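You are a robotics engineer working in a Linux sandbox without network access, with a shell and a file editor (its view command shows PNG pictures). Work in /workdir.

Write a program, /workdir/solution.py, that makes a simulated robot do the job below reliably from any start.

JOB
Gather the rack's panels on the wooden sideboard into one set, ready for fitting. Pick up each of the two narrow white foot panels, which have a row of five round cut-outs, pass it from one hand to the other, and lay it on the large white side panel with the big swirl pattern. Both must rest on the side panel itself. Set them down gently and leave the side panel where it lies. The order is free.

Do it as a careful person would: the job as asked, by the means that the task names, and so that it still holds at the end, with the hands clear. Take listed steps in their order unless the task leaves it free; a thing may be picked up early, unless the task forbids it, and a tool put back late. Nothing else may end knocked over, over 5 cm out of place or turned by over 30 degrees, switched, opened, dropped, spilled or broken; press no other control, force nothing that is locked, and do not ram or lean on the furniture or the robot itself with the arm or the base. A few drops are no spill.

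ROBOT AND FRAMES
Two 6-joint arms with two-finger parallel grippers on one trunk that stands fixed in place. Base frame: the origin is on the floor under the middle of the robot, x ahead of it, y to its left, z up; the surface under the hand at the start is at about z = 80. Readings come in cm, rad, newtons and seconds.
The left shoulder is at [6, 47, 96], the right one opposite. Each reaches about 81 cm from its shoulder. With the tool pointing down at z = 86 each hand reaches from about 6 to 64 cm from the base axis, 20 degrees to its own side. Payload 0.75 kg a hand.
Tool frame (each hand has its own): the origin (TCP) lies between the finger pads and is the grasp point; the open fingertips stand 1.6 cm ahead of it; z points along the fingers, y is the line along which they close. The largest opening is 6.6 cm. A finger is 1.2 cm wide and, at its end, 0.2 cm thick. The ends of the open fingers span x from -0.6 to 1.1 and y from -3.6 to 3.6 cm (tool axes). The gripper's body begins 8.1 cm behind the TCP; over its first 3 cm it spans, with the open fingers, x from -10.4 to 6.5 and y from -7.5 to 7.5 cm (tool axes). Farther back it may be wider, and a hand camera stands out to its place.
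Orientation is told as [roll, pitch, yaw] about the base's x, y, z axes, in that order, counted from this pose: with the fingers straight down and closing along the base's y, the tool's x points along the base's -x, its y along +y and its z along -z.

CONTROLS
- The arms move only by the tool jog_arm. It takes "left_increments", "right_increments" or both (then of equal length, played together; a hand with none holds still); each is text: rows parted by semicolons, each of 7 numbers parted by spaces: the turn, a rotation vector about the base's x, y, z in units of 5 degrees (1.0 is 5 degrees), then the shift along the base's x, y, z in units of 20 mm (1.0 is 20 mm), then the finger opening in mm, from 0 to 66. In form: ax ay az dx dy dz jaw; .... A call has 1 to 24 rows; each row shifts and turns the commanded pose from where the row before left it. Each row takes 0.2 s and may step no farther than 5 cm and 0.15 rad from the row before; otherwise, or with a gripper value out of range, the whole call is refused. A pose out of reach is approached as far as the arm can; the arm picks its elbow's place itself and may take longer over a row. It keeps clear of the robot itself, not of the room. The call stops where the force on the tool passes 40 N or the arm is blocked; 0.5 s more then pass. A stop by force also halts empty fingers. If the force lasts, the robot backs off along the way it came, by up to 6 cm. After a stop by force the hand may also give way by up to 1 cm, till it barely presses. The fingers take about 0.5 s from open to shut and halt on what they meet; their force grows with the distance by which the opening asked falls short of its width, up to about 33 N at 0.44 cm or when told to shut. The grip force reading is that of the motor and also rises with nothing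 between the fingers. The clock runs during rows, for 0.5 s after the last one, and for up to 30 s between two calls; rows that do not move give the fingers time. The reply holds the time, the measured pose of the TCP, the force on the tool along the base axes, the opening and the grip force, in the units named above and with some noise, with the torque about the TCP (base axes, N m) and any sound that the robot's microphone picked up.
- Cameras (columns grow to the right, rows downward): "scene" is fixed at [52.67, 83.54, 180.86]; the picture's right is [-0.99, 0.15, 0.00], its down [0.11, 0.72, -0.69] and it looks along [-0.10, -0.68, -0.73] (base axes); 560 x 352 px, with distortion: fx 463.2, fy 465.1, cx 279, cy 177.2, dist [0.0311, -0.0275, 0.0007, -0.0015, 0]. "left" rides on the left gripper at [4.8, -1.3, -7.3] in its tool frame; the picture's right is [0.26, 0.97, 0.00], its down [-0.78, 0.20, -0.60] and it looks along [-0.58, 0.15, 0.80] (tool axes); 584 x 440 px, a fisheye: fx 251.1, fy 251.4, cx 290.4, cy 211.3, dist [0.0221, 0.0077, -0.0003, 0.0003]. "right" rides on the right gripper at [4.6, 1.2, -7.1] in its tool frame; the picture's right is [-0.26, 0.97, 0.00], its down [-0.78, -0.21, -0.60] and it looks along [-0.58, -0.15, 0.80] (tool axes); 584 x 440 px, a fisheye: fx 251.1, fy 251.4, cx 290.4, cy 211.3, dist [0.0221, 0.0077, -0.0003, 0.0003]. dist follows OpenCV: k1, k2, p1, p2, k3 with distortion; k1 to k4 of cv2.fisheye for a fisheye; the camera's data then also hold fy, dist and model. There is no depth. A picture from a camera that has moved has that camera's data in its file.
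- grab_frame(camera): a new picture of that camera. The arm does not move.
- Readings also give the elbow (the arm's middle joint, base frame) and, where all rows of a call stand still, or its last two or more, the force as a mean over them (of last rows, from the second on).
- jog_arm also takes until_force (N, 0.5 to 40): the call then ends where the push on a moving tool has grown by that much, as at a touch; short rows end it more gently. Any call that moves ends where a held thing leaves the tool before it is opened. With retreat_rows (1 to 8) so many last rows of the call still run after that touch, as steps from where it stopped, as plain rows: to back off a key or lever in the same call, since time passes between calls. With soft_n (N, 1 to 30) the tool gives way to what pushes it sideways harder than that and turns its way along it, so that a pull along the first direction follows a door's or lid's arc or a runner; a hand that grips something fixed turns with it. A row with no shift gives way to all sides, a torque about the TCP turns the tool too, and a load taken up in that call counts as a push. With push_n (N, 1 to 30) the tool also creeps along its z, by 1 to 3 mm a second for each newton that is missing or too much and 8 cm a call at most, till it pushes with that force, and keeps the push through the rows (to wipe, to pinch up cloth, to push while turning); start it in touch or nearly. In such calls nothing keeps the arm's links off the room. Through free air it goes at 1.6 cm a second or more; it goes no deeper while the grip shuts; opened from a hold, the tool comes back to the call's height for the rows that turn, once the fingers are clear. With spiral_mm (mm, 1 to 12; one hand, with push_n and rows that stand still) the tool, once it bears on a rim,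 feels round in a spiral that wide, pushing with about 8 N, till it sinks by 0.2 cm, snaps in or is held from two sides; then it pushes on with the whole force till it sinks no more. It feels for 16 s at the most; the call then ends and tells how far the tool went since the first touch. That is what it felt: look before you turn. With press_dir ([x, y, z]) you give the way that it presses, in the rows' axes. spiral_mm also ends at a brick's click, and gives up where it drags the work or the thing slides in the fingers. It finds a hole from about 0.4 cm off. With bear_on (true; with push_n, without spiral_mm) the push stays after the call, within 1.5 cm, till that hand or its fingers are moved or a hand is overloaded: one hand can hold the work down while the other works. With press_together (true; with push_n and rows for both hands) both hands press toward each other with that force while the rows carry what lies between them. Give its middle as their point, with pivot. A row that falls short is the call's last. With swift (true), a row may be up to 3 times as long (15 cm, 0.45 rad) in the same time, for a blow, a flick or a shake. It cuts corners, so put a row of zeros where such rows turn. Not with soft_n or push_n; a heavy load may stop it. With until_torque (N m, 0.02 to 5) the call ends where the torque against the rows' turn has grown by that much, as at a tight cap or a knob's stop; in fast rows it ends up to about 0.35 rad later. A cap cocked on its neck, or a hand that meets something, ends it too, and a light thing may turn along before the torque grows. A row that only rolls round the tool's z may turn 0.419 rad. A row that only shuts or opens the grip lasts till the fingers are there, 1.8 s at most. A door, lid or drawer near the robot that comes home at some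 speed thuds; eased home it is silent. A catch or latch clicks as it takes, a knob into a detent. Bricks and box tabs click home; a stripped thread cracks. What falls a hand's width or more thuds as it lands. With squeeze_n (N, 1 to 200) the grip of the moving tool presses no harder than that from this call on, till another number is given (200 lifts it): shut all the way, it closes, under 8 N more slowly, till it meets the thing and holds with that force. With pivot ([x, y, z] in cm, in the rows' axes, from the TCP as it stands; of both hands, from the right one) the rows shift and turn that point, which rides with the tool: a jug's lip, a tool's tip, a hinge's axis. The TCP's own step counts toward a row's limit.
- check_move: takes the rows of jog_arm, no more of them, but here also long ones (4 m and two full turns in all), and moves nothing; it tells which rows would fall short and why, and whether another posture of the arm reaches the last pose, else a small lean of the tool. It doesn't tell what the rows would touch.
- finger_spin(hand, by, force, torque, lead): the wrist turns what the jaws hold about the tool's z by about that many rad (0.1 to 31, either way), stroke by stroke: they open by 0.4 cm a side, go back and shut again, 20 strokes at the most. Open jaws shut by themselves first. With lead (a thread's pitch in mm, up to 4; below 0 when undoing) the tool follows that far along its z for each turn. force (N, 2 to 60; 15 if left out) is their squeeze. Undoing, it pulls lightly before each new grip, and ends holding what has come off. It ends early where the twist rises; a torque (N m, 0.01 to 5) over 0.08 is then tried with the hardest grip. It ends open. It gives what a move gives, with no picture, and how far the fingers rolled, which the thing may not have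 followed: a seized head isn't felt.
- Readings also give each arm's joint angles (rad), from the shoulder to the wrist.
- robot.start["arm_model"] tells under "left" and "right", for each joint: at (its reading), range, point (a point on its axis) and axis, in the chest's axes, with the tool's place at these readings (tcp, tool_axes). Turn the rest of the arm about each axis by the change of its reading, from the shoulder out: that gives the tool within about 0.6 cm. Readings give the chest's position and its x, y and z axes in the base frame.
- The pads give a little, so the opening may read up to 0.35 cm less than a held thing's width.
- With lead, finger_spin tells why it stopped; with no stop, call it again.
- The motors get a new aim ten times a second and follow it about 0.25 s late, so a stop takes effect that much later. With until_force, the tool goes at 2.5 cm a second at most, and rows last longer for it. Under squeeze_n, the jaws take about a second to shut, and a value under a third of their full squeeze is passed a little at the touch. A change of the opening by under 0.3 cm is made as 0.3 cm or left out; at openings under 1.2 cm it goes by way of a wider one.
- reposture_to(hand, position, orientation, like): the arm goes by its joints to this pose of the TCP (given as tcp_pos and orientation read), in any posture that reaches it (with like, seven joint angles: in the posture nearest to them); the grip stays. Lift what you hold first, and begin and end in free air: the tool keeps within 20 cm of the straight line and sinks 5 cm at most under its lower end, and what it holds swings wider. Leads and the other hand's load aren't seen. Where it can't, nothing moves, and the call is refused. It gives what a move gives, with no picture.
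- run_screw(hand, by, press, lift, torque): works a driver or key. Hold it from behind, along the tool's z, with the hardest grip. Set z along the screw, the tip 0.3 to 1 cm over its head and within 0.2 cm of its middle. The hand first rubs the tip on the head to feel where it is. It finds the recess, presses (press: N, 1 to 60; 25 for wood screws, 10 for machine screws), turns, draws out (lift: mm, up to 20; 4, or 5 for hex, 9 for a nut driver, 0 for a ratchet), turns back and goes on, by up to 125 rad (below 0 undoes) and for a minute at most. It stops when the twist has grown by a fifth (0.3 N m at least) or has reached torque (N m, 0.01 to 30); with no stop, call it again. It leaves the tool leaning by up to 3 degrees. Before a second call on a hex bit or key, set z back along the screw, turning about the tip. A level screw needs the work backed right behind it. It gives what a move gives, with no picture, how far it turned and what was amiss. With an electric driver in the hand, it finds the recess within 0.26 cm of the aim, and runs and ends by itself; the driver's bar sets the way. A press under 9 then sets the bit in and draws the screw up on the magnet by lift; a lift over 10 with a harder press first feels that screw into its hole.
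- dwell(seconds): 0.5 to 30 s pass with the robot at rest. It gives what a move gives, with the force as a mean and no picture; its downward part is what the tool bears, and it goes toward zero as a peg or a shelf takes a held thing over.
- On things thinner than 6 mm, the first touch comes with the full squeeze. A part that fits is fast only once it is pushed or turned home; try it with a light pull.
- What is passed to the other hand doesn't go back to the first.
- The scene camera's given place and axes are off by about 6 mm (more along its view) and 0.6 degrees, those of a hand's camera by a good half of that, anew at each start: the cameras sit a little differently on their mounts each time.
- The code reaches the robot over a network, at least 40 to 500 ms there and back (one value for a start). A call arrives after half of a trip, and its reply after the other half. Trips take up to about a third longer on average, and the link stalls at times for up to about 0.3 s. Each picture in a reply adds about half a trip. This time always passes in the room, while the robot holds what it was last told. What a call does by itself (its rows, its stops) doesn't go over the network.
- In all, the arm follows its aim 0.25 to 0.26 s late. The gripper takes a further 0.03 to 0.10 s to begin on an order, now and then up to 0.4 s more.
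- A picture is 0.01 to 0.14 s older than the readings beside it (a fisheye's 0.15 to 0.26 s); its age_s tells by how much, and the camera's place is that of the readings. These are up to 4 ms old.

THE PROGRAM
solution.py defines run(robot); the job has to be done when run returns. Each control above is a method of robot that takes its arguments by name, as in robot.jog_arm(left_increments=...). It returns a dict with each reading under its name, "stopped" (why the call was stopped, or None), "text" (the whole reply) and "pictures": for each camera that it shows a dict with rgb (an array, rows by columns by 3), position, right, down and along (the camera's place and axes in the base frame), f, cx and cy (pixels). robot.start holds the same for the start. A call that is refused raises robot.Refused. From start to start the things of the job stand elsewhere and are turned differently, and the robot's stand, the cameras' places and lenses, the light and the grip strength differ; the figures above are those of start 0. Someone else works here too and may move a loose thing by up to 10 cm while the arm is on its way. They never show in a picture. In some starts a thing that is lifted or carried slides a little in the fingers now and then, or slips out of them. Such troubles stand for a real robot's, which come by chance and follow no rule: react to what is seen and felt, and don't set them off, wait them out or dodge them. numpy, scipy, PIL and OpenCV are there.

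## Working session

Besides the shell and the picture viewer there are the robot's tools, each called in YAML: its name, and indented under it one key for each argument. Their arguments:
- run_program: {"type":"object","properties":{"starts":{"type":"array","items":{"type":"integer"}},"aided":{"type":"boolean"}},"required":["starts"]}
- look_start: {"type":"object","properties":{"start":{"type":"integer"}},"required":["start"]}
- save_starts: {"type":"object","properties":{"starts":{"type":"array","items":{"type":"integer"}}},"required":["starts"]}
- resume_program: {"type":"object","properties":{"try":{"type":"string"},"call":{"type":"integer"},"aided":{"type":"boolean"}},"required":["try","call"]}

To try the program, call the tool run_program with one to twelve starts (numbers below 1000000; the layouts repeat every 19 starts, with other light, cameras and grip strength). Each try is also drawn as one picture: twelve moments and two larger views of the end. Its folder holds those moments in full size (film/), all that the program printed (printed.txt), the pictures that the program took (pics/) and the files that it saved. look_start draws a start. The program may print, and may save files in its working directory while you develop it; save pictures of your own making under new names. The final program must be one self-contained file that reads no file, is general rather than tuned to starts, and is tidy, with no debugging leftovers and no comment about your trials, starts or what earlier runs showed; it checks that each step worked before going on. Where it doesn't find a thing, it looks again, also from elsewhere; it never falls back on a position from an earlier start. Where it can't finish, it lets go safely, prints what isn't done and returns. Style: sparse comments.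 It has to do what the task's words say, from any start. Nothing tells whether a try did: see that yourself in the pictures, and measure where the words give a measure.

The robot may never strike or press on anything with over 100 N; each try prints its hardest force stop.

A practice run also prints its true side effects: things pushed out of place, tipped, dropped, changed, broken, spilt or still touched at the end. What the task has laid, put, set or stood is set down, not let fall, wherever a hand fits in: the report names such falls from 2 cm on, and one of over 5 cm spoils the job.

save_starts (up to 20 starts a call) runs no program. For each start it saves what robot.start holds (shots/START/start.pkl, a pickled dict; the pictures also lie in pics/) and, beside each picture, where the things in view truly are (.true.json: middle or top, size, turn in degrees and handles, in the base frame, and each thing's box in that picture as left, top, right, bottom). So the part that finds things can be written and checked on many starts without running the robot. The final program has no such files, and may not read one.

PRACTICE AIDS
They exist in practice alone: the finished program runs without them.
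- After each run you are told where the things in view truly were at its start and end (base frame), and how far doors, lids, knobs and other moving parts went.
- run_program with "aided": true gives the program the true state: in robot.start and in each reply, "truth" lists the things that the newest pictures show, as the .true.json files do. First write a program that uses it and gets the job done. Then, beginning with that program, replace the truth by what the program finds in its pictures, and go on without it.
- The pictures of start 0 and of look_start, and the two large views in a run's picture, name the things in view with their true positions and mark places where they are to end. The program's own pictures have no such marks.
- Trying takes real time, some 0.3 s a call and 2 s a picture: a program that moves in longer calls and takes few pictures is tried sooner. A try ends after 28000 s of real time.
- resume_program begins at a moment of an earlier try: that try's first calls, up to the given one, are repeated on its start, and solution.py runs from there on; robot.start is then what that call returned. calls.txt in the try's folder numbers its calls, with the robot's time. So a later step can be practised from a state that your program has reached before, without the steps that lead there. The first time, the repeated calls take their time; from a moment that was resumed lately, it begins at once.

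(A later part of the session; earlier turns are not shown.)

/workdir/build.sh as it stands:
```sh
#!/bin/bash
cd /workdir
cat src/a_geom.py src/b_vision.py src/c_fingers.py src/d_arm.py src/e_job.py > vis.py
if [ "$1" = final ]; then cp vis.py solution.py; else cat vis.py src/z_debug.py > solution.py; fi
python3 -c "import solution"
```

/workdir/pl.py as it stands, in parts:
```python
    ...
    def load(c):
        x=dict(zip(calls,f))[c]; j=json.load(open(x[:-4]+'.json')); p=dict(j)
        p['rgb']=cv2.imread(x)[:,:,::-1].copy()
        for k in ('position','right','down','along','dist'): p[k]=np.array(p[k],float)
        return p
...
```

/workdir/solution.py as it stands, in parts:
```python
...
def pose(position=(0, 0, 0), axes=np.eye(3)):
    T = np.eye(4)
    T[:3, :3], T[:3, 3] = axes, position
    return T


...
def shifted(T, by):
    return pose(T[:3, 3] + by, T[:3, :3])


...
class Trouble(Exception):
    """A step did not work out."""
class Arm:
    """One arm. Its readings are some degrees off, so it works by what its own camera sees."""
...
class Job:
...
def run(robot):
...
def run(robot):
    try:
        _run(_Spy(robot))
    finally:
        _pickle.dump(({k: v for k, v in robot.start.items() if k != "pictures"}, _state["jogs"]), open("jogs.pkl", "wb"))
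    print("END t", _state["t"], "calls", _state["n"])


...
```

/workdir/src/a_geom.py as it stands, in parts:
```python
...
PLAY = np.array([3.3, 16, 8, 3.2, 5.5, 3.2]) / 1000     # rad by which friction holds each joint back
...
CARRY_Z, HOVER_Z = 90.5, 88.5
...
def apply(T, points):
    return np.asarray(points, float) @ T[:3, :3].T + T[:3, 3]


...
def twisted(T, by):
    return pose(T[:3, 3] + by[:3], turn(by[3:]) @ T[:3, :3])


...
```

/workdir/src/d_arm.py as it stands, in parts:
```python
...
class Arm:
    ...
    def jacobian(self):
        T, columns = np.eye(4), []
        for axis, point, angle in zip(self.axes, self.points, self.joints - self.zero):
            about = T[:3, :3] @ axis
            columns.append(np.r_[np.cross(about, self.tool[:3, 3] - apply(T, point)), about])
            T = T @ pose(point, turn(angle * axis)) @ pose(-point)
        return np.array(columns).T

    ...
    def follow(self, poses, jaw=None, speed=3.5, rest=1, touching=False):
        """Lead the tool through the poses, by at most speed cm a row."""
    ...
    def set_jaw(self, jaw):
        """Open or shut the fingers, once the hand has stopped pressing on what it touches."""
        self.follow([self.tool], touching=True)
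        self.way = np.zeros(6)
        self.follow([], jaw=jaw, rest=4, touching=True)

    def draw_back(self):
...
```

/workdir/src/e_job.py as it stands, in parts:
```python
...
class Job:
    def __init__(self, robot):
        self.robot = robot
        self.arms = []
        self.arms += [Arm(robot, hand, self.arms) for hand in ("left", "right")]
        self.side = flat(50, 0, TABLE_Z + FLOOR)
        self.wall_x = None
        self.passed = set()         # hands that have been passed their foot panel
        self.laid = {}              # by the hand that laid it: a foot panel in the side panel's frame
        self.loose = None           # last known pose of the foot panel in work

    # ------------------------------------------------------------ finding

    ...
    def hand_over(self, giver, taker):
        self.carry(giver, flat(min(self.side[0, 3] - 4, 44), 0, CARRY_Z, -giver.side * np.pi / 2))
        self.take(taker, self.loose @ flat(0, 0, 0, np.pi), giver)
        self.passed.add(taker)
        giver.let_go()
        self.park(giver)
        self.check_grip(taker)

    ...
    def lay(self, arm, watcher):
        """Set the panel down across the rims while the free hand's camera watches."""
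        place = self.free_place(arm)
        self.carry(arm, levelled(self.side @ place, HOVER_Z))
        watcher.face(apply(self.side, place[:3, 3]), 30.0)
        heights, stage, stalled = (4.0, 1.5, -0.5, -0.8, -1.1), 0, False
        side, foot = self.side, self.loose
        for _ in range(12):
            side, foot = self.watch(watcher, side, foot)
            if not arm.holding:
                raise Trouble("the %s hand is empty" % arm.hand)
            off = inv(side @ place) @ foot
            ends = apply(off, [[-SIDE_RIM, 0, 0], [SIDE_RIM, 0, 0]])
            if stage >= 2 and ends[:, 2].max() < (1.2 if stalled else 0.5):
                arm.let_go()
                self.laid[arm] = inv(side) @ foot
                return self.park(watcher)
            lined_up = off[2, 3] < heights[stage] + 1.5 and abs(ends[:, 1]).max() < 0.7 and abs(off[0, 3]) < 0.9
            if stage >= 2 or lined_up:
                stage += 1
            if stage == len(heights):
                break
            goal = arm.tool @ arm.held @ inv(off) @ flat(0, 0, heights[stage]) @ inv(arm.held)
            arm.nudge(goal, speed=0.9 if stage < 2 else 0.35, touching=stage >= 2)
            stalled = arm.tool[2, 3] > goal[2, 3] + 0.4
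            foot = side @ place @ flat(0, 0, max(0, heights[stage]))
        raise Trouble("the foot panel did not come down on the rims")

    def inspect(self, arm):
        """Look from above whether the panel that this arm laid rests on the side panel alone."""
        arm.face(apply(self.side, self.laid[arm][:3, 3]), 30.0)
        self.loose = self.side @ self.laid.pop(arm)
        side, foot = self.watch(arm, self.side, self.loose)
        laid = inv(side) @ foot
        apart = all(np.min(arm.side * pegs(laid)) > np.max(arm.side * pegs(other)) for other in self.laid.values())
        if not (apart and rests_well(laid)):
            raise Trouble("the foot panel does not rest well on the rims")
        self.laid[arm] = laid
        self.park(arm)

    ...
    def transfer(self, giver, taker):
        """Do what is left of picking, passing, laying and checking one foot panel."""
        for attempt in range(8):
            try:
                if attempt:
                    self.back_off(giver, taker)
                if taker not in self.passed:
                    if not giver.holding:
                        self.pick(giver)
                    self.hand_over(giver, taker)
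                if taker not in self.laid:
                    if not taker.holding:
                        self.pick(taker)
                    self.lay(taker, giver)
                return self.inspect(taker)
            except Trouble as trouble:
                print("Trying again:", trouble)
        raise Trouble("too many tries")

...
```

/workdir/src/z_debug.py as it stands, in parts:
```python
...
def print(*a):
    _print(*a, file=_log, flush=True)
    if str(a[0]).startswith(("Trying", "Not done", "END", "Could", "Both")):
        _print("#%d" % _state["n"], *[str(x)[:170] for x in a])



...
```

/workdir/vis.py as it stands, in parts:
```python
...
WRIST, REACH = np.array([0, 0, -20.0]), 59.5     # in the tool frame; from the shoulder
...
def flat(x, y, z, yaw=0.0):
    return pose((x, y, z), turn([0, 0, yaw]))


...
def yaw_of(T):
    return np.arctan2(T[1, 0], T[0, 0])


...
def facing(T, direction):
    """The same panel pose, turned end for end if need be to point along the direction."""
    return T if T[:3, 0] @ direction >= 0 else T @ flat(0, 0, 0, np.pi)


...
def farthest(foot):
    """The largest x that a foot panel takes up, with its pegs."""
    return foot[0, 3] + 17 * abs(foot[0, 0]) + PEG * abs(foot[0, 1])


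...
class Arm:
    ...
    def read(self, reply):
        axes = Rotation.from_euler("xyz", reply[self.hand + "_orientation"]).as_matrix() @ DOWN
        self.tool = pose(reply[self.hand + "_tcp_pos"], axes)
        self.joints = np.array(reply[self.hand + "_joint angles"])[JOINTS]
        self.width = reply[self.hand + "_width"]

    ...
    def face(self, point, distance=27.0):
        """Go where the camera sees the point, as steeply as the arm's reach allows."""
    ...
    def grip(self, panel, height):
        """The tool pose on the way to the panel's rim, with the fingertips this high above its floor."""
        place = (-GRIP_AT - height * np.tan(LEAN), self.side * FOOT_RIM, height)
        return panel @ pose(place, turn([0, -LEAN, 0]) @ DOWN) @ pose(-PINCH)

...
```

```bash
cd /workdir && cat > grips.py <<'E'
import sys,re,glob,numpy as np
for d in sorted(glob.glob('/workdir/runs/%s*'%sys.argv[1]),key=lambda x:int(x.split('start')[1])):
    L=open(d+'/log.txt').read().splitlines(); out=''; sub=None
    for l in L:
        if l.startswith('=='):
            sub=l.split()[1]
            if sub=='take': out+=' | '+l.split()[2][0]+':'
        m=re.search(r'off_grip \[([^\]]*)\] \[([^\]]*)\]',l)
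        if m and sub=='check_grip':
            o=np.array(m[1].split(),float); a=np.array(m[2].split(),float); out+=' %.1f/%.2f/%.0f'%(o[0],o[2],a[1])
    print(d.split('/')[-1][4:],out)
E
python3 grips.py 01 | grep -v "start32.*|.*|.*|.*|.*|"
```

```text
start3  | l: -0.0/0.22/-0 -0.0/0.26/0 | r: 0.0/0.34/0 0.0/0.36/0 0.0/0.20/1 0.0/0.20/1 | r: 0.2/0.16/-0 0.2/0.31/-1 | l: 0.1/0.31/1 0.1/0.28/1 0.1/0.28/1
start5  | l: -0.0/0.19/0 -0.0/0.25/1 | r: 0.2/0.33/1 0.2/0.33/1 0.3/0.31/1 | r: 0.0/0.16/0 -0.0/0.31/0 | l: 0.0/0.22/2 0.0/0.20/2 0.1/0.36/3
start6  | l: 0.1/0.22/-0 0.2/0.25/-8 0.2/0.24/-9 | r: 0.2/0.34/0 0.2/0.33/1 0.2/0.27/0 | r: 0.1/0.22/0 0.1/0.25/-3 | l: 0.3/0.40/-0 0.4/0.40/-0 0.3/0.49/0
start7  | l: -0.0/0.21/-1 -0.1/0.23/-0 | r: 0.2/0.36/-0 0.2/0.35/-0 0.2/0.30/-0 | r: -0.3/0.21/0 -0.3/0.34/0 | l: -0.1/0.24/1 -0.1/0.24/1 -0.1/0.27/1
start8  | l: -0.2/0.18/0 -0.2/0.18/1 | r: -0.0/0.32/1 -0.0/0.29/1 -0.0/0.29/1 | r: -0.0/0.19/-1 -0.0/0.26/-1 | l: 0.3/0.42/0 0.3/0.42/0 0.3/0.41/0
start9  | l: -0.1/0.19/-1 -0.2/0.23/-1 | r: -0.1/0.33/1 -0.1/0.31/1 -0.0/0.26/2 | r: -0.4/0.18/0 -0.5/0.30/0 | l: -0.1/0.29/2 -0.1/0.25/2 -0.1/0.32/2
start12  | l: -0.0/0.20/-0 -0.1/0.28/0 | r: 0.3/0.37/1 0.3/0.37/0 0.3/0.25/1 | r: -0.1/0.24/0 -0.1/0.34/-3 -0.1/0.34/-4 | l: 0.2/0.27/-0 0.2/0.27/-1 0.2/0.28/0
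start18  | l: -0.0/0.19/-0 -0.0/0.19/-0 | r: -0.0/0.29/1 -0.0/0.29/1 0.0/0.26/1 | r: 0.1/0.16/0 0.1/0.27/0 | l: -0.1/0.25/2 -0.1/0.25/1 -0.1/0.33/1
start21  | l: 0.1/0.22/-1 0.1/0.22/-4 | r: 0.1/0.32/1 0.1/0.26/1 0.1/0.22/1 | r: -0.0/0.14/-0 0.1/0.28/-7 0.1/0.26/-8 | l: -0.1/0.23/2 -0.1/0.22/2 -0.1/0.29/-1
start23  | l: -0.1/0.21/-0 -0.1/0.30/0 | r: -0.0/0.23/1 -0.0/0.26/2 -0.0/0.31/2 | r: 0.1/0.23/-0 0.2/0.32/-7 0.2/0.33/-8 | l: 0.1/0.29/1 0.1/0.31/1 0.1/0.17/-0
start29  | l: -0.0/0.17/-0 0.0/0.23/0 | r: -0.0/0.24/0 -0.0/0.25/0 -0.0/0.30/0 | r: -0.1/0.16/0 -0.2/0.21/0 | l: 0.1/0.25/1 0.1/0.23/1 0.1/0.29/1
start30  | l: 0.1/0.23/-1 0.1/0.25/-0 | r: 0.3/0.41/-0 0.3/0.39/-1 0.3/0.36/-0 | r: 0.1/0.21/-1 0.1/0.26/-1 | l: 0.1/0.25/0 0.1/0.25/0 0.2/0.32/1
start32  | l: -0.1/0.20/-1 -0.1/0.16/-1 | r: 0.0/0.37/1 0.0/0.31/1 0.1/0.26/1 | r: 0.0/0.21/0 -0.0/0.37/1 | l: 0.1/0.24/2 0.1/0.20/1 0.1/0.29/1
start33  | l: -0.3/0.21/-0 -0.3/0.19/-0 | r: -0.1/0.31/2 -0.1/0.32/2 -0.2/0.24/2 | r: -0.1/0.19/-0 -0.1/0.35/-0 | l: 0.2/0.36/-0 0.2/0.33/-0 0.2/0.40/0
start34  | l: 0.1/0.25/-0 0.1/0.33/0 | r: 0.1/0.41/1 0.1/0.43/1 12.2/0.42/1 | r: 0.0/0.16/0 0.0/0.27/-0 | l: 0.2/0.55/1 0.1/0.54/1 0.2/0.52/1
start35  | l: -0.0/0.25/-1 -0.0/0.27/-0 | r: 0.2/0.57/0 0.2/0.55/0 0.2/0.52/0 | r: -0.0/0.20/-0 -0.1/0.25/0 | l: 0.1/0.27/0 0.1/0.27/0 0.1/0.30/0
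start36  | l: 0.1/0.23/-1 0.1/0.29/-6 0.1/0.26/-6 | r: 0.1/0.21/1 0.1/0.24/1 0.2/0.24/-1 | r: 0.1/0.30/-0 0.1/0.40/-0 | l: -0.3/0.29/3 -0.3/0.28/3 -0.3/0.30/3
start38  | l: 0.1/0.20/0 0.1/0.22/-0 | r: -0.1/0.31/1 -0.1/0.31/1 -0.1/0.19/1 | r: -0.1/0.22/-0 -0.1/0.27/-0 | l: 0.3/0.44/0 0.3/0.44/0 0.3/0.54/-0
start101  | l: 0.0/0.20/-0 0.0/0.24/-2 | r: 0.4/0.26/1 0.4/0.25/1 0.4/0.18/1 | r: -0.0/0.19/2 -0.0/0.18/1 | l: 0.1/0.25/0 0.1/0.22/0 0.1/0.44/-3
start102  | l: -0.0/0.21/-0 -0.0/0.23/0 | r: 0.1/0.34/1 0.1/0.34/1 0.1/0.33/2 | r: 0.2/0.21/0 0.2/0.28/0 | l: 0.3/0.26/1 0.3/0.27/1 0.3/0.31/2
start103  | l: -0.1/0.21/-0 -0.1/0.20/0 | r: 0.5/0.62/0 0.4/0.72/0 0.4/0.71/-0 | r: -0.1/0.25/0 -0.1/0.46/1 | l: -0.1/0.27/2 -0.1/0.24/1 -0.1/0.34/1
start104  | l: -0.1/0.18/-0 -0.1/0.21/-1 | r: 0.2/0.25/0 0.2/0.28/0 0.1/0.20/1 | r: -0.2/0.14/0 -0.2/0.18/-0 | l: 0.1/0.25/2 0.1/0.26/2 0.1/0.22/2
start105  | l: 0.1/0.24/-0 0.1/0.28/0 | r: 0.0/0.27/1 0.0/0.30/1 0.1/0.26/0 | r: -0.2/0.14/-0 -0.2/0.21/0 | l: 0.0/0.30/1 0.0/0.27/0 0.0/0.33/0
start106  | l: -0.5/0.26/-0 -0.5/0.25/-3 -0.5/0.26/-3 | r: 0.1/0.34/1 0.1/0.33/1 0.1/0.29/-3 | r: 0.1/0.25/-0 0.1/0.30/0 | l: -0.1/0.25/2 -0.1/0.24/2 -0.1/0.28/2
start107  | l: -0.0/0.20/0 -0.0/0.28/1 | r: 0.5/0.36/-0 0.5/0.34/-0 0.4/0.26/0 | r: -0.0/0.25/-0 -0.0/0.34/-0 | l: 0.1/0.27/0 0.1/0.27/0 0.1/0.20/0
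```

```bash
cd /workdir && awk '/== take right/{c++} c==1' runs/012_start103/log.txt | head -42 | cut -c1-200; echo; awk '/== take right/{c++} c==1' runs/011_start35/log.txt | head -34 | tail -22| cut -c1-200
```

```text
== take right [42.67 0.11 90.63 | r1.3 p-0.2 y89.7] left
  #18 t33.9 r rows12 -> [46.73, -11.83, 99.21] F[-19.1, -13.5, -6.2] w6.60 g0 
  #19 pic right
      find FOOT 0.4s 396/0.58/0 [44.02 0.70 90.33 | r1.9 p2.1 y88.7] [395, 200, -96, -147, -157, -202, -233]
      find FOOT 0.8s 398/0.58/0 [44.02 0.67 90.36 | r1.8 p2.1 y88.7] [394, 382, 2, -122, -130, -161, -181]
      off_grip [-1.13  0.91  6.89] [ 0.11 -1.63  0.77]
  #20 t37.4 r rows4 -> [47.74, -9.67, 96.01] F[-19.3, -14.9, -4.2] w2.60 g0 
      nudge [ 0.85  2.16 -3.19] err [ 0.13 -0.03 -0.04] [ 0.1 -0.1 -0.2] dq [ 36  95 -59 -31 -34  41] got [ 31 103 -75 -26 -28  44] way [ 1.  1. -1.  1.  1. -1.] sag [-0.01  0.03  0.47]
  #21 pic right
      find FOOT 0.3s 155/0.57/0 [43.85 0.75 90.45 | r1.4 p2.0 y89.0] [155, 155, 154, 61, 17, -13, -87]
      off_grip [-0.1  -0.31  3.62] [ 0.47 -0.19 -0.46]
  #22 t40.4 r rows6 -> [47.25, -8.9, 93.76] F[4.4, 2.3, 6.2] w2.60 g0 
      nudge [-0.36  0.81 -2.14] err [-0.16 -0.08 -0.11] [-0.  -0.  -0.2] dq [ 19  12  49  -5 -66  -8] got [ 19   9  58  -1 -73  -7] way [ 1.  1. -1. -1. -1.  1.] sag [0.19 0.14 0.58]
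  #23 pic right
      find FOOT 0.2s 154/0.56/0 [43.79 0.74 90.47 | r1.9 p2.0 y88.9] [147, 147, 144, -58, -63]
      off_grip [-0.07  0.09  1.4 ] [-0.4  -0.14 -0.16]
  #24 t42.7 r rows3 -> [47.35, -8.3, 92.56] F[-17.4, -14.0, -1.0] w2.60 g0 
      nudge [ 0.07  0.53 -1.42] err [0.03 0.05 0.24] [-0.  -0.   0.3] dq [  6  30  -5   4 -18  -2] got [  6  33 -16   5 -11  -4] way [ 1.  1.  1. -1. -1. -1.] sag [0.19 0.14 0.58]
  #25 pic right
      find FOOT 0.2s 146/0.55/0 [43.75 0.80 90.45 | r1.8 p1.6 y89.1] [145, 134, 25, -35, -123]
      off_grip [ 0.15 -0.03  0.32] [0.17 0.22 0.02]
  #26 t44.9 r rows2 -> [47.38, -8.2, 92.95] F[-17.1, -12.0, -4.5] w2.60 g0 
  #27 t46.8 r rows4 -> [47.38, -8.15, 92.88] F[5.4, 4.2, 3.1] w0.22 g24 
== check_grip right
  #28 pic right
      find FOOT 0.2s 111/0.56/0 [43.85 0.73 90.42 | r0.8 p1.4 y89.1] [109, 109, 109, 25]
      off_grip [0.46 0.03 0.62] [0.97 0.11 0.33]
  #29 t48.9 l rows2 -> [46.55, 9.3, 92.38] F[-4.3, 2.9, -2.6] w0.22 g25 
  #30 t50.8 l rows4 -> [46.57, 9.29, 92.4] F[-5.0, 2.6, -2.1] w1.42 g0 
  #31 t52.9 l rows6 -> [46.78, 9.62, 93.09] F[-2.1, 1.5, -9.4] w1.42 g0 
      nudge [0.02 0.44 1.22] err [ 0.19 -0.11 -0.53] [0.2 0.2 0.2] dq [ -7 -19  -8  -2  28   2] got [ -7  -6 -15  -4  26   4] way [0. 0. 0. 0. 0. 0.] sag [ 0.13 -0.12  1.23]
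  #32 t54.8 l rows5 -> [47.06, 12.03, 99.81] F[-4.0, 1.0, -8.5] w2.63 g0 
== park left
  #33 t58.1 l rows12 -> [40.36, 36.29, 98.63] F[13.6, -5.3, 3.4] w6.60 g0 
== check_grip right
  #34 pic right
      find FOOT 0.2s 117/0.57/0 [43.81 0.75 90.20 | r1.2 p1.4 y88.9] [117, 115, 115, 19]
      off_grip [0.42 0.01 0.72] [0.78 0.13 0.45]
== lay right left
== carry right [46.49 -7.50 88.50 | r0.0 p0.0 y-1.4]
  #35 t64.5 r rows23 -> [37.62, -10.85, 92.16] F[0.7, 0.9, 4.1] w0.22 g25 
== check_grip right

  #22 t33.4 r rows6 -> [48.68, -8.69, 94.45] F[1.7, 1.1, 5.6] w2.60 g0 
      nudge [-0.18  0.53 -2.41] err [ 0.08  0.06 -0.03] [ 0.4 -0.2 -0. ] dq [  6  26  34  14 -41 -10] got [  5  29  29  16 -46 -12] way [ 1.  1. -1.  1.  1. -1.] sag [0.22 0.02 0.71]
  #23 pic right
      find FOOT 0.2s 217/0.64/0 [44.47 0.61 91.51 | r3.0 p-0.2 y92.3] [216, 216, 215, 39, -13]
      off_grip [0.21 0.01 1.48] [-0.39 -0.29  0.15]
  #24 t35.2 r rows4 -> [48.59, -8.37, 93.15] F[3.4, 1.6, 6.3] w2.60 g0 
      nudge [-0.07  0.34 -1.48] err [ 0.02 -0.06  0.18] [-0.  -0.1  0. ] dq [  6  18  16   0 -27   0] got [  7  16  14   0 -22   1] way [ 1.  1.  1.  1. -1. -1.] sag [0.22 0.02 0.71]
      TRUTH [('foot', [45.1, 0.1, 91.9], 2.0, 2), ('side', [48.0, 0.0, 81.5], 180.0, 0), ('foot', [45.5, -33.3, 81.6], 107.0, 0)]
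  #25 pic right
      find FOOT 0.3s 198/0.62/0 [44.55 0.56 91.47 | r3.0 p-0.4 y92.3] [189, 189, 188, 3, -52]
      off_grip [0.12 0.06 0.27] [-0.1   0.22  0.02]
  #26 t36.7 r rows2 -> [48.5, -8.41, 93.36] F[-17.7, -12.1, -4.5] w2.60 g0 
  #27 t38.3 r rows4 -> [48.54, -8.49, 93.36] F[-18.1, -12.2, -0.1] w0.21 g32 
== check_grip right
      TRUTH [('foot', [45.0, 0.0, 91.9], 2.0, 2), ('side', [48.0, 0.0, 81.5], 180.0, 0), ('foot', [45.5, -33.3, 81.6], 107.0, 0)]
  #28 pic right
      find FOOT 0.2s 135/0.64/0 [44.41 0.48 91.44 | r3.7 p-0.3 y92.3] [133, 133, 128, 6, -66]
      off_grip [ 0.2  -0.02  0.57] [-0.5   0.46 -0.1 ]
  #29 t39.7 l rows2 -> [47.8, 9.01, 92.28] F[-17.1, 12.6, -5.6] w0.21 g33 
  #30 t41.3 l rows4 -> [47.83, 8.97, 92.47] F[-15.4, 10.7, -4.8] w1.41 g0 
  #31 t43.1 l rows6 -> [48.09, 9.46, 93.13] F[-3.8, 0.2, -8.8] w1.41 g0 
      nudge [0.03 0.45 1.22] err [ 0.23  0.04 -0.56] [0.4 0.7 0.1] dq [ -7 -19  -8  -2  28   2] got [-11   0 -23   0  37   5] way [0. 0. 0. 0. 0. 0.] sag [ 0.09 -0.24  1.25]
```

```bash
cd /workdir && python3 - <<'E'
s=open('src/d_arm.py').read()
s=s.replace("""        self.follow([self.tool], touching=True)
        self.way = np.zeros(6)
        self.follow([], jaw=jaw, rest=4, touching=True)
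""","""        way = self.way / 2
        self.follow([twisted(self.tool, self.jacobian() @ (PLAY * way))], touching=True)
        self.way = way
        self.follow([], jaw=jaw, rest=4, touching=True)
""")
open('src/d_arm.py','w').write(s)
E
cat > keys.py <<'E'
import glob,pickle
K={}
for d in glob.glob('/workdir/runs/*/jogs.pkl'):
    st=pickle.load(open(d,'rb'))[0]; K.setdefault(int(d.split('start')[1].split('/')[0].split('_')[0]),set()).add(tuple(round(x) for x in list(st['left_tcp_pos'])+list(st['right_tcp_pos'])))
if __name__=='__main__':
    for k in sorted(K): print(k,K[k])
E
python3 keys.py
```

```text
1 {(32, 72, 105, 32, -15, 101)}
2 {(28, 6, 105, 32, -15, 104)}
3 {(42, 77, 96, 27, -11, 107)}
4 {(33, 12, 98, 32, -16, 106)}
5 {(32, 16, 106, 37, -19, 101)}
6 {(38, 18, 102, 27, -12, 106)}
7 {(32, 15, 104, 34, -10, 105)}
8 {(32, 72, 97, 26, -13, 108)}
9 {(34, 10, 104, 37, -20, 104)}
12 {(34, 70, 101, 36, -21, 106)}
13 {(32, 15, 101, 32, -16, 108)}
18 {(41, 23, 101, 34, -11, 98)}
21 {(34, 9, 104, 39, -27, 103)}
23 {(31, 17, 110, 32, -15, 103)}
29 {(32, 72, 103, 33, -12, 98)}
30 {(26, 13, 109, 28, -6, 104)}
32 {(33, 12, 102, 34, -11, 104)}
33 {(37, 29, 100, 35, -6, 98)}
34 {(33, 12, 106, 34, -10, 104)}
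35 {(33, 12, 105, 31, -16, 104)}
36 {(37, 26, 103, 34, -9, 102)}
38 {(26, 12, 109, 34, -11, 104)}
101 {(38, 17, 98, 26, -12, 107)}
102 {(32, 16, 109, 34, -9, 101)}
103 {(37, 20, 103, 34, -11, 98)}
104 {(33, 13, 104, 27, -12, 107)}
105 {(39, 16, 98, 39, -16, 98)}
106 {(31, 17, 106, 34, -11, 105)}
107 {(33, 14, 106, 31, -17, 107)}
```

```bash
cd /workdir && cat > src/y_inject.py <<'E'


# ---- development only: deliberate drops and wrong beliefs, to exercise the recovery
_PLAN = __PLAN__
_inj = {"carry": -1, "take": -1, "plan": None, "now": None}
_job_init, _carry, _take, _play, _look = Job.__init__, Job.carry, Job.take, Arm.play, Arm.look


def _init2(self, robot):
    _job_init(self, robot)
    st = robot.start
    _inj["plan"] = _PLAN.get(tuple(round(x) for x in list(st["left_tcp_pos"]) + list(st["right_tcp_pos"])))
    print("Trying injection", _inj["plan"])


def _drop(arm):
    arm.jaw = 14
    _play(arm, [arm.aim] * 4)
    arm.jaw = 0
    _play(arm, [arm.aim] * 3)


def _carry2(self, arm, goal):
    _inj["carry"] += 1
    p = _inj["plan"]
    if p and p[0] == "carry" and p[1] == _inj["carry"]:
        _inj["now"] = p[2]
    return _carry(self, arm, goal)


def _play2(self, path):
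    if _inj["now"] is not None:
        k = max(2, int(len(path) * _inj["now"])); _inj["now"] = None
        _play(self, path[:k])
        _drop(self)
        self.aim, self.way = twisted(self.tool, self.sag), np.zeros(6)
        raise Trouble("(injected) the held thing left the tool")
    return _play(self, path)


def _take2(self, arm, foot, giver=None):
    _inj["take"] += 1
    _inj["looks"], _inj["giver"] = 0, giver
    return _take(self, arm, foot, giver)


def _look2(self):
    p = _inj["plan"]
    _inj["looks"] = _inj.get("looks", 0) + 1
    if p and p[0] == "take" and p[1] == _inj["take"] and p[2] == _inj["looks"]:
        _inj["plan"] = None
        _drop(_inj["giver"])
    if p and p[0] == "shift" and p[1] == _inj["take"] and p[2] == _inj["looks"]:
        _inj["plan"] = None
        before = self.tool
        self.follow([self.tool @ pose((0, 0, -5)), shifted(self.tool @ pose((0, 0, -5)), p[3]), shifted(self.tool, p[3])])
        self.error = self.error - self.tool[:3, :3].T @ (self.tool[:3, 3] - before[:3, 3])
        view = _look(self)
        self.error = self.error + self.tool[:3, :3].T @ (self.tool[:3, 3] - before[:3, 3])
        return view
    return _look(self)


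Job.__init__, Job.carry, Job.take, Arm.play, Arm.look = _init2, _carry2, _take2, _play2, _look2
E
cat > inject.py <<'E'
import sys,subprocess
from keys import K
plan={next(iter(K[int(a.split('=')[0])])):eval(a.split('=')[1]) for a in sys.argv[1:]}
subprocess.run(['./build.sh'])
open('solution.py','a').write(open('src/y_inject.py').read().replace('__PLAN__',repr(plan)))
subprocess.run('python3 -c "import solution"; rm -f log.txt',shell=True)
E
python3 inject.py '101=("carry",0,.4)' '102=("carry",0,.75)' '103=("carry",1,.5)' '104=("carry",2,.5)' '105=("carry",3,.5)' '106=("take",1,2)' '107=("take",3,3)'
```

```text
(no output)
```

run_program:
  starts: [101,102,103,104,105,106,107]
  aided: true

```text
start 101: the program ran to its end; ended at 210 s after 127 calls; force stops 0; side effects: none; picture: runs/013_start101/film.png
truly, at the start (base frame, cm): white foot panel middle [44.6, 30.2, 81.4], turned 88.0 degrees; white side panel middle [48.0, 5.0, 81.5], turned -180.0 degrees; white foot panel middle [41.5, -25.5, 81.5], turned 78.0 degrees; blue liner cloth middle [48.0, -28.9, 80.1], its own corners [[61.2, -53.7, 80.1], [60.8, -5.7, 80.1], [35.1, -4.7, 80.1], [35.4, -52.6, 80.1]], 100% lying open; tape measure middle [60.0, 48.0, 83.3], turned 180.0 degrees
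truly, at the end (base frame, cm): white foot panel middle [48.3, -2.9, 83.7], turned -91.0 degrees; white side panel middle [48.0, 4.9, 81.5], turned 180.0 degrees; white foot panel middle [48.5, 11.9, 83.6], turned -91.0 degrees; blue liner cloth middle [47.9, -28.7, 80.1], its own corners [[60.9, -53.6, 80.1], [60.9, -5.6, 80.1], [35.1, -4.6, 80.1], [35.2, -52.2, 80.1]], 100% lying open; tape measure middle [60.0, 48.0, 83.3], turned 180.0 degrees; desk lamp plug middle [68.8, -54.0, 93.0], turned -90.0 degrees; top sideboard drawer middle [42.4, -15.0, 63.1], slid to 0.0 (shut 0.0, open 28.8); desk lamp cord middle [66.0, -63.7, 81.7]; desk lamp middle [49.0, -71.0, 102.8], turned -120.0 degrees
truly, parts that move: top sideboard drawer slides from 0 (shut) to 288 (open) mm: 0 at the start, 0 to 0 on the way, 0 at the end; left sideboard door turns from 0 (shut) to 108 (open) degrees: 0 at the start, 0 to 0 on the way, 0 at the end
#0 Trying injection ('carry', 0, 0.4)
#17 Trying again: (injected) the held thing left the tool
#127 Both foot panels lie on the side panel.
#127 END t 209.5 calls 127

start 102: the program ran to its end; ended at 214 s after 129 calls; force stops 0; side effects: none; picture: runs/013_start102/film.png
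truly, at the start (base frame, cm): white foot panel middle [49.5, 30.8, 81.4], turned -87.0 degrees; white side panel middle [48.0, 5.0, 81.5], turned 180.0 degrees; white foot panel middle [43.3, -30.5, 81.5], turned 80.0 degrees; blue liner cloth middle [48.0, -28.9, 80.1], its own corners [[61.2, -53.7, 80.1], [60.9, -5.7, 80.1], [35.1, -4.6, 80.1], [35.4, -52.6, 80.1]], 100% lying open; top sideboard drawer middle [42.4, -15.0, 63.1], slid to 0.0 (shut 0.0, open 28.8)
truly, at the end (base frame, cm): white foot panel middle [48.2, -1.8, 83.7], turned 90.0 degrees; white side panel middle [48.1, 5.0, 81.5], turned 180.0 degrees; white foot panel middle [48.3, 12.5, 83.6], turned -91.0 degrees; blue liner cloth middle [48.0, -28.8, 80.1], its own corners [[61.2, -53.7, 80.1], [60.9, -5.7, 80.1], [35.1, -4.6, 80.1], [35.4, -52.6, 80.1]], 100% lying open; tape measure middle [60.0, 48.0, 83.3], turned 180.0 degrees; desk lamp plug middle [68.8, -54.0, 93.0], turned -90.0 degrees; desk lamp cord middle [66.0, -63.7, 81.7]; desk lamp middle [49.0, -71.0, 102.8], turned -120.0 degrees
truly, parts that move: top sideboard drawer slides from 0 (shut) to 288 (open) mm: 0 at the start, 0 to 0 on the way, 0 at the end; left sideboard door turns from 0 (shut) to 108 (open) degrees: 0 at the start, 0 to 0 on the way, 0 at the end
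#0 Trying injection ('carry', 0, 0.75)
#17 Trying again: (injected) the held thing left the tool
#129 Both foot panels lie on the side panel.
#129 END t 214.2 calls 129

start 103: the program ran to its end; ended at 257 s after 128 calls; force stops 0; side effects: foot panel was dropped, not set down; white foot panel was let fall 7 cm into its place; picture: runs/013_start103/film.png
truly, at the start (base frame, cm): white foot panel middle [52.1, 30.5, 81.4], turned 90.0 degrees; white side panel middle [48.0, 0.0, 81.5], turned -180.0 degrees; white foot panel middle [49.4, -29.7, 81.6], turned 89.0 degrees; blue liner cloth middle [48.0, -33.8, 80.1], its own corners [[61.2, -58.7, 80.1], [60.9, -10.6, 80.1], [35.1, -9.6, 80.1], [35.5, -57.6, 80.1]], 100% lying open; top sideboard drawer middle [42.4, -20.0, 63.1], slid to 0.0 (shut 0.0, open 28.8); tape measure middle [60.0, 43.1, 83.3], turned -180.0 degrees
truly, at the end (base frame, cm): white foot panel middle [48.0, -7.6, 83.7], turned -91.0 degrees; white side panel middle [47.9, -0.1, 81.5], turned -180.0 degrees; white foot panel middle [48.1, 7.1, 83.6], turned -91.0 degrees; blue liner cloth middle [48.0, -33.8, 80.1], its own corners [[61.2, -58.7, 80.1], [60.9, -10.6, 80.1], [35.1, -9.6, 80.1], [35.5, -57.6, 80.1]], 100% lying open; tape measure middle [60.0, 43.1, 83.3], turned -180.0 degrees; desk lamp plug middle [68.8, -59.0, 93.0], turned -90.0 degrees; top sideboard drawer middle [42.4, -20.0, 63.1], slid to 0.0 (shut 0.0, open 28.8); desk lamp cord middle [66.0, -68.6, 81.7]; desk lamp middle [49.0, -76.0, 102.8], turned -120.0 degrees
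truly, parts that move: top sideboard drawer slides from 0 (shut) to 288 (open) mm: 0 at the start, 0 to 0 on the way, 0 at the end; left sideboard door turns from 0 (shut) to 108 (open) degrees: 0 at the start, 0 to 0 on the way, 0 at the end
#0 Trying injection ('carry', 1, 0.5)
#37 Trying again: (injected) the held thing left the tool
#128 Both foot panels lie on the side panel.
#128 END t 257.3 calls 128

start 104: the program ran to its end; ended at 247 s after 129 calls; force stops 0; side effects: none; picture: runs/013_start104/film.png
truly, at the start (base frame, cm): white foot panel middle [49.1, 29.7, 81.4], turned -91.0 degrees; white side panel middle [53.0, 0.0, 81.5], turned -180.0 degrees; white foot panel middle [46.4, -39.5, 81.5], turned -51.0 degrees; blue liner cloth middle [53.0, -33.9, 80.1], its own corners [[66.2, -58.7, 80.1], [65.9, -10.7, 80.1], [40.2, -9.6, 80.1], [40.4, -57.6, 80.1]], 100% lying open
truly, at the end (base frame, cm): white foot panel middle [52.8, -6.7, 83.7], turned 89.0 degrees; white side panel middle [53.0, 0.0, 81.5], turned -180.0 degrees; white foot panel middle [53.3, 8.0, 83.6], turned 89.0 degrees; blue liner cloth middle [53.0, -33.8, 80.1], its own corners [[66.2, -58.7, 80.1], [65.9, -10.7, 80.1], [40.2, -9.6, 80.1], [40.4, -57.6, 80.1]], 100% lying open; tape measure middle [65.0, 43.0, 83.3], turned 180.0 degrees; desk lamp plug middle [73.8, -59.0, 93.0], turned -90.0 degrees; top sideboard drawer middle [47.4, -20.0, 63.1], slid to 0.0 (shut 0.0, open 28.8); desk lamp cord middle [71.0, -68.7, 81.7]
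truly, parts that move: top sideboard drawer slides from 0 (shut) to 288 (open) mm: 0 at the start, 0 to 0 on the way, 0 at the end; left sideboard door turns from 0 (shut) to 108 (open) degrees: 0 at the start, 0 to 0 on the way, 0 at the end; desk lamp switch slides from 0 (shut) to 2 (open) mm: -0 at the start, -0 to -0 on the way, -0 at the end; right sideboard door turns from 0 (shut) to 108 (open) degrees: 0 at the start, 0 to 0 on the way, 0 at the end
#0 Trying injection ('carry', 2, 0.5)
#70 Trying again: (injected) the held thing left the tool
#129 Both foot panels lie on the side panel.
#129 END t 246.9 calls 129

start 105: the program ran to its end; ended at 215 s after 128 calls; force stops 0; side effects: none; picture: runs/013_start105/film.png
truly, at the start (base frame, cm): white foot panel middle [51.7, 35.5, 81.4], turned 88.0 degrees; white side panel middle [48.0, 5.0, 81.5], turned -180.0 degrees; white foot panel middle [45.8, -36.2, 81.6], turned 80.0 degrees; blue liner cloth middle [48.0, -28.8, 80.1], its own corners [[61.2, -53.6, 80.1], [60.8, -5.6, 80.1], [35.1, -4.6, 80.1], [35.5, -52.6, 80.1]], 100% lying open; top sideboard drawer middle [42.4, -15.0, 63.1], slid to 0.0 (shut 0.0, open 28.8); tape measure middle [60.0, 48.1, 83.3], turned -180.0 degrees
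truly, at the end (base frame, cm): white foot panel middle [48.1, -2.9, 83.7], turned -91.0 degrees; white side panel middle [48.0, 5.1, 81.5], turned -180.0 degrees; white foot panel middle [48.3, 12.1, 83.6], turned -90.0 degrees; blue liner cloth middle [48.0, -28.8, 80.1], its own corners [[61.2, -53.6, 80.1], [60.8, -5.6, 80.1], [35.1, -4.6, 80.1], [35.5, -52.5, 80.1]], 100% lying open; tape measure middle [60.0, 48.1, 83.3], turned -180.0 degrees; desk lamp plug middle [68.8, -54.0, 93.0], turned -90.0 degrees; desk lamp cord middle [66.0, -63.6, 81.7]; desk lamp middle [49.0, -71.0, 102.8], turned -120.0 degrees
truly, parts that move: top sideboard drawer slides from 0 (shut) to 288 (open) mm: 0 at the start, 0 to 0 on the way, 0 at the end; left sideboard door turns from 0 (shut) to 108 (open) degrees: 0 at the start, 0 to 0 on the way, 0 at the end; desk lamp switch slides from 0 (shut) to 2 (open) mm: -0 at the start, -0 to -0 on the way, -0 at the end
#0 Trying injection ('carry', 3, 0.5)
#88 Trying again: (injected) the held thing left the tool
#128 Both foot panels lie on the side panel.
#128 END t 214.7 calls 128

start 106: the program ran to its end; ended at 266 s after 136 calls; force stops 0; side effects: foot panel was dropped, not set down; white foot panel was let fall 8 cm into its place; picture: runs/013_start106/film.png
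truly, at the start (base frame, cm): white foot panel middle [48.0, 35.5, 81.4], turned 90.0 degrees; white side panel middle [48.0, 10.0, 81.5], turned -180.0 degrees; white foot panel middle [50.3, -28.8, 81.5], turned 125.0 degrees; blue liner cloth middle [48.0, -23.8, 80.1], its own corners [[61.2, -48.7, 80.1], [60.9, -0.7, 80.1], [35.2, 0.4, 80.1], [35.5, -47.6, 80.1]], 100% lying open; top sideboard drawer middle [42.4, -10.0, 63.1], slid to 0.0 (shut 0.0, open 28.8)
truly, at the end (base frame, cm): white foot panel middle [48.3, 2.2, 83.7], turned -91.0 degrees; white side panel middle [48.1, 9.9, 81.5], turned -180.0 degrees; white foot panel middle [48.7, 17.1, 83.6], turned -90.0 degrees; blue liner cloth middle [48.0, -23.8, 80.1], its own corners [[61.2, -48.7, 80.1], [60.9, -0.7, 80.1], [35.2, 0.4, 80.1], [35.5, -47.6, 80.1]], 100% lying open; tape measure middle [60.0, 53.1, 83.3], turned -180.0 degrees; desk lamp plug middle [68.8, -49.0, 93.0], turned -90.0 degrees; desk lamp cord middle [66.0, -58.6, 81.7]; desk lamp middle [49.0, -66.0, 102.8], turned -120.0 degrees
truly, parts that move: top sideboard drawer slides from 0 (shut) to 288 (open) mm: 0 at the start, 0 to 0 on the way, 0 at the end; left sideboard door turns from 0 (shut) to 108 (open) degrees: 0 at the start, 0 to 0 on the way, 0 at the end
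#0 Trying injection ('take', 1, 2)
#23 Trying again: the foot panel is no longer there
#136 Both foot panels lie on the side panel.
#136 END t 266.4 calls 136

start 107: the program ran to its end; ended at 264 s after 138 calls; force stops 0; side effects: none; picture: runs/013_start107/film.png
truly, at the start (base frame, cm): white foot panel middle [53.0, 25.5, 81.4], turned 90.0 degrees; white side panel middle [53.0, 0.0, 81.5], turned -180.0 degrees; white foot panel middle [58.2, -36.9, 81.5], turned 146.0 degrees; blue liner cloth middle [53.0, -33.8, 80.1], its own corners [[66.2, -58.7, 80.1], [65.8, -10.6, 80.1], [40.1, -9.6, 80.1], [40.5, -57.6, 80.1]], 100% lying open
truly, at the end (base frame, cm): white foot panel middle [53.3, -7.4, 83.7], turned -92.0 degrees; white side panel middle [53.0, 0.0, 81.5], turned -180.0 degrees; white foot panel middle [53.0, 7.5, 83.6], turned -91.0 degrees; blue liner cloth middle [53.0, -33.8, 80.1], its own corners [[66.2, -58.7, 80.1], [65.9, -10.6, 80.1], [40.1, -9.6, 80.1], [40.5, -57.6, 80.1]], 100% lying open; tape measure middle [65.0, 43.1, 83.3], turned -180.0 degrees; desk lamp plug middle [73.8, -59.0, 93.0], turned -90.0 degrees; top sideboard drawer middle [47.4, -20.0, 63.1], slid to 0.0 (shut 0.0, open 28.8); desk lamp cord middle [71.0, -68.6, 81.7]
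truly, parts that move: top sideboard drawer slides from 0 (shut) to 288 (open) mm: 0 at the start, 0 to 0 on the way, 0 at the end; left sideboard door turns from 0 (shut) to 108 (open) degrees: 0 at the start, 0 to 0 on the way, 0 at the end; desk lamp switch slides from 0 (shut) to 2 (open) mm: -0 at the start, -0 to -0 on the way, -0 at the end
#0 Trying injection ('take', 3, 3)
#75 Trying again: the foot panel is no longer there
#138 Both foot panels lie on the side panel.
#138 END t 263.9 calls 138
```

```bash
cd /workdir && cat > tmp/t9.py <<'E'
import glob,pickle,ast,numpy as np
for d in sorted(glob.glob('/workdir/runs/0[01]*')):
    try: st,jogs=pickle.load(open(d+'/jogs.pkl','rb'))
    except Exception: continue
    if 'truth' not in st: continue
    T0=[(t['name'],np.array(t['centre'])) for t in st['truth'] if 'goal' not in t['name']]
    worst={}
    held={'left':False,'right':False}
    for kw,r in jogs:
        for h in held: held[h]|=r[h+'_width']<0.6
        for t in r.get('truth',[]):
            c=[x for n,x in T0 if n==t['name']]
            if not c or 'goal' in t['name']: continue
            if 'foot' in t['name'] and (held['right'] if t['centre'][1]<-15 and not held['left'] else False): continue
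            if 'foot' in t['name'] and (t['centre'][2]>81.8): continue
            e=min(np.linalg.norm(x-t['centre']) for x in c); worst[t['name']]=max(worst.get(t['name'],0),e)
    print(d.split('/')[-1],{k:round(v,1) for k,v in worst.items() if v>0.9})
E
python3 tmp/t9.py | grep -v "{}"; python3 grips.py 013; python3 summ.py 013 | cut -c1-250
```

```text
start101  | l: 0.0/0.20/0 | l: 0.6/0.32/-1 0.6/0.29/-1 | r: -0.0/0.42/0 0.0/0.43/0 -0.0/0.38/0 | r: 0.1/0.21/-0 0.1/0.19/-0 | l: 0.1/0.38/0 0.2/0.37/0 0.2/0.50/-3
start102  | l: 0.1/0.23/-0 | l: -0.1/0.42/3 -0.1/0.39/2 -0.1/0.36/3 | r: -0.0/0.22/2 -0.0/0.26/2 0.0/0.27/3 | r: -0.2/0.17/0 -0.2/0.20/0 | l: 0.0/0.15/0 0.1/0.22/1 0.1/0.27/1
start103  | l: -0.1/0.22/-1 -0.1/0.21/0 | r: 0.5/0.46/-0 0.5/0.44/-0 | r: 0.1/0.27/-0 0.1/0.29/1 | r: 0.3/0.27/-1 0.3/0.40/-0 | l: 0.3/0.31/-0 0.3/0.29/-0 0.3/0.37/-0
start104  | l: -0.0/0.17/-1 -0.0/0.24/0 | r: 0.1/0.23/0 0.1/0.23/-0 0.1/0.28/0 0.1/0.23/0 | r: -0.1/0.22/-0 | r: 0.3/0.27/-0 0.3/0.32/0 | l: 0.1/0.39/1 0.1/0.39/1 0.1/0.35/1
start105  | l: 0.1/0.24/-1 0.1/0.27/0 | r: -0.1/0.27/1 -0.1/0.25/1 -0.1/0.29/1 | r: -0.2/0.19/-0 -0.2/0.26/0 | l: 0.2/0.29/-1 0.2/0.27/-1 | l: 0.0/0.30/0 0.0/0.40/1
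start106  | l: 0.0/0.24/-0 0.0/0.21/-0 | r: | l: -0.0/0.35/-0 -0.0/0.36/0 | r: 0.1/0.42/2 0.1/0.42/2 0.1/0.35/2 | r: 0.1/0.22/-0 0.1/0.33/-2 | l: -0.2/0.24/2 -0.1/0.27/2 -0.1/0.38/-1
start107  | l: -0.0/0.20/0 -0.0/0.29/0 | r: 0.6/0.52/-0 0.6/0.50/-0 0.6/0.42/-0 | r: 0.1/0.25/-0 0.1/0.33/-0 | l: | r: 0.0/0.31/1 0.0/0.33/1 | l: 0.1/0.25/2 0.1/0.25/2 0.1/0.18/2
013_start101 grip min [-0.  -0.   0.2] max [0.6 0.1 0.5] w 0.0 0.21 F-5 (0.2 -7.5 z2.6 y-0)>(0.1 -7.7 z2.4 y-1) F-4 (0.2 7.5 z2.2 y-1)>(0.2 7.7 z2.2 y-0) [(24, ('foot', [44.9, 30.1, 81.4], 88.0, 0), ('foot', [44.5, 23.6, 83.6], 68.0, 12))]
013_start102 grip min [-0.2 -0.   0.1] max [0.1 0.  0.4] w 0.0 0.24 F-7 (0.2 -7.6 z2.3 y1)>(-0.1 -7.5 z2.5 y-1) F-6 (0.3 7.4 z2.3 y-0)>(0.1 8.1 z2.0 y-1) [(24, ('foot', [49.9, 30.9, 81.5], -86.0, 0), ('foot', [45.4, 13.0, 83.7], -144.0, 10))]
013_start103 grip min [-0.1 -0.   0.2] max [0.5 0.  0.5] w 0.0 0.22 F-5 (0.1 -7.4 z2.2 y0)>(-0.1 -7.3 z2.4 y-2) F-5 (0.2 7.5 z2.5 y-0)>(-0.0 7.8 z2.3 y-0) 
013_start104 grip min [-0.1 -0.   0.2] max [0.3 0.  0.4] w 0.0 0.2 F-6 (0.0 -7.5 z2.2 y0)>(-0.3 -7.4 z2.4 y-1) F-8 (0.1 7.4 z2.3 y-1)>(0.1 7.7 z2.4 y-0) [(77, ('foot', [46.8, -39.3, 81.5], -51.0, 0), ('foot', [46.0, -25.3, 83.2], -32.0, 7))]
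013_start105 grip min [-0.2 -0.   0.2] max [0.2 0.  0.4] w 0.0 0.2 F-6 (0.3 -7.6 z2.4 y-0)>(-0.0 -7.8 z2.4 y-1) F-6 (0.1 7.3 z2.5 y0)>(0.1 7.8 z2.1 y0) 
013_start106 grip min [-0.2 -0.   0.2] max [0.1 0.  0.4] w 0.0 0.23 F-7 (0.2 -7.4 z2.6 y-0)>(0.3 -7.7 z2.5 y-0) F-6 (0.5 7.5 z2.3 y-0)>(0.4 7.9 z2.2 y1) 
013_start107 grip min [-0.  -0.   0.2] max [0.6 0.  0.5] w 0.0 0.23 F-6 (0.1 -7.4 z2.4 y0)>(0.1 -7.2 z2.4 y-2) F-6 (0.1 7.6 z2.5 y-0)>(-0.2 8.1 z2.2 y-0) 
```

```bash
cd /workdir && cat > tmp/t10.py <<'E'
import sys,json,glob,pickle; sys.path.insert(0,'/workdir')
import vis; from vis import *
class R: pass
rng=np.random.default_rng(0)
for n in range(19):
    st=pickle.load(open('shots/%d/start.pkl'%n,'rb')); r=R(); r.start=st
    if n==0: arms={h:Arm(r,h,[]) for h in('left','right')}
    th={}
    for f in glob.glob('shots/%d/pics/*.true.json'%n):
        j=json.load(open(f)); j=j if isinstance(j,list) else j.get('things',j)
        for t in j:
            if 'panel' in t['name'] and 'goal' not in t['name']: th[(t['name'],round(t['centre'][1]))]=t
    side=[t for k,t in th.items() if 'side' in k[0]][0]['centre']
    out=[]
    for k,t in th.items():
        if 'foot' not in k[0]: continue
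        arm=arms['left' if t['centre'][1]>side[1] else 'right']
        def stretch(T):
            o=T[:3,3]-arm.shoulder; T=facing(T,o+[norm(o),0,0]); return arm.stretch(arm.grip(T,0)),arm.stretch(arm.grip(T@flat(0,0,0,np.pi),0))
        T=flat(*t['centre'][:2],80.25,np.radians(t['yaw']+90)); S=[]
        for _ in range(400):
            a=rng.uniform(0,6.28); d=rng.uniform(4,10); M=shifted(T,[d*np.cos(a),d*np.sin(a),0])@flat(0,0,0,rng.uniform(-.4,.4))
            if farthest(M)>side[0]+21: continue
            S.append(stretch(M))
        S=np.array(S); out.append('%s (%.0f %.0f y%.0f) %.1f out %.2f both %.2f'%(arm.hand[0],*T[:2,3],np.degrees(yaw_of(facing(T,[1,0,0]))),stretch(T)[0],np.mean(S[:,0]>REACH),np.mean(S.min(1)>REACH)))
    print(n,side[:2],' | '.join(sorted(out)))
E
python3 tmp/t10.py
```

```text
0 [48.0, 5.0] l (48 30 y-0) 29.5 out 0.00 both 0.00 | r (54 -36 y51) 41.0 out 0.00 both 0.00
1 [53.0, 5.0] l (53 30 y-0) 34.0 out 0.00 both 0.00 | r (52 -33 y29) 34.0 out 0.00 both 0.00
2 [48.0, 0.0] l (48 26 y-0) 32.0 out 0.00 both 0.00 | r (52 -45 y25) 34.3 out 0.00 both 0.00
3 [53.0, 0.0] l (53 26 y-0) 36.1 out 0.00 both 0.00 | r (47 -33 y-33) 32.8 out 0.00 both 0.00
4 [53.0, 5.0] l (54 33 y3) 34.4 out 0.00 both 0.00 | r (48 -35 y-63) 40.1 out 0.00 both 0.00
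5 [48.0, 0.0] l (48 26 y-0) 32.0 out 0.00 both 0.00 | r (43 -29 y-14) 27.7 out 0.00 both 0.00
6 [48.0, 5.0] l (45 30 y-2) 26.5 out 0.00 both 0.00 | r (42 -26 y-12) 29.0 out 0.00 both 0.00
7 [48.0, 5.0] l (50 31 y3) 30.9 out 0.00 both 0.00 | r (43 -30 y-10) 26.6 out 0.00 both 0.00
8 [48.0, 0.0] l (52 30 y-0) 33.1 out 0.00 both 0.00 | r (49 -30 y-1) 31.1 out 0.00 both 0.00
9 [53.0, 0.0] l (49 30 y-1) 30.7 out 0.00 both 0.00 | r (46 -40 y39) 31.1 out 0.00 both 0.00
10 [48.0, 5.0] l (52 35 y-2) 31.2 out 0.00 both 0.00 | r (46 -36 y-10) 25.9 out 0.00 both 0.00
11 [48.0, 10.0] l (48 36 y-0) 27.6 out 0.00 both 0.00 | r (50 -29 y35) 34.2 out 0.00 both 0.00
12 [53.0, 0.0] l (53 26 y-0) 36.1 out 0.00 both 0.00 | r (58 -37 y56) 46.8 out 0.00 both 0.00
13 [48.0, 5.0] l (45 34 y-8) 25.5 out 0.00 both 0.00 | r (38 -35 y-66) 33.8 out 0.00 both 0.00
14 [48.0, 10.0] l (48 36 y-0) 27.6 out 0.00 both 0.00 | r (50 -22 y-7) 36.9 out 0.00 both 0.00
15 [53.0, 5.0] l (52 34 y-14) 32.2 out 0.00 both 0.00 | r (54 -36 y12) 33.2 out 0.00 both 0.00
16 [48.0, 0.0] l (48 26 y-0) 32.0 out 0.00 both 0.00 | r (46 -33 y17) 26.4 out 0.00 both 0.00
17 [48.0, 10.0] l (46 39 y-1) 24.6 out 0.00 both 0.00 | r (45 -24 y-39) 39.3 out 0.00 both 0.00
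18 [48.0, 0.0] l (42 37 y-72) 35.1 out 0.00 both 0.00 | r (52 -33 y-18) 33.4 out 0.00 both 0.00
```

```bash
cd /workdir && python3 - <<'E'
s=open('src/e_job.py').read()
s=s.replace("""        self.loose = None           # last known pose of the foot panel in work
""","""        self.loose = None           # last known pose of the foot panel in work
        self.aside = 0.0            # a repeated step is done and seen from another place
""")
s=s.replace("flat(min(self.side[0, 3] - 4, 44), 0, CARRY_Z,","flat(min(self.side[0, 3] - 4, 44), self.aside, CARRY_Z,")
s=s.replace("watcher.face(apply(self.side, place[:3, 3]), 30.0)","watcher.face(apply(self.side, place[:3, 3] + [0, self.aside, 0]), 30.0)")
s=s.replace("arm.face(apply(self.side, self.laid[arm][:3, 3]), 30.0)","arm.face(apply(self.side, self.laid[arm][:3, 3] + [0, self.aside, 0]), 30.0)")
s=s.replace("""        for attempt in range(8):
            try:
""","""        for attempt in range(8):
            self.aside = (0, 3, -3)[attempt % 3] * taker.side
            try:
""")
open('src/e_job.py','w').write(s)
E
python3 inject.py '21=("carry",0,.9)' '23=("carry",2,.9)' '29=("take",3,1)' '30=("shift",0,2,[4,5,0])' '33=("shift",2,1,[-6,-6,0])' '34=("carry",3,.95)' '35=("shift",2,3,[2,-2,0])' '36=("carry",2,.15)'
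```

```text
(no output)
```

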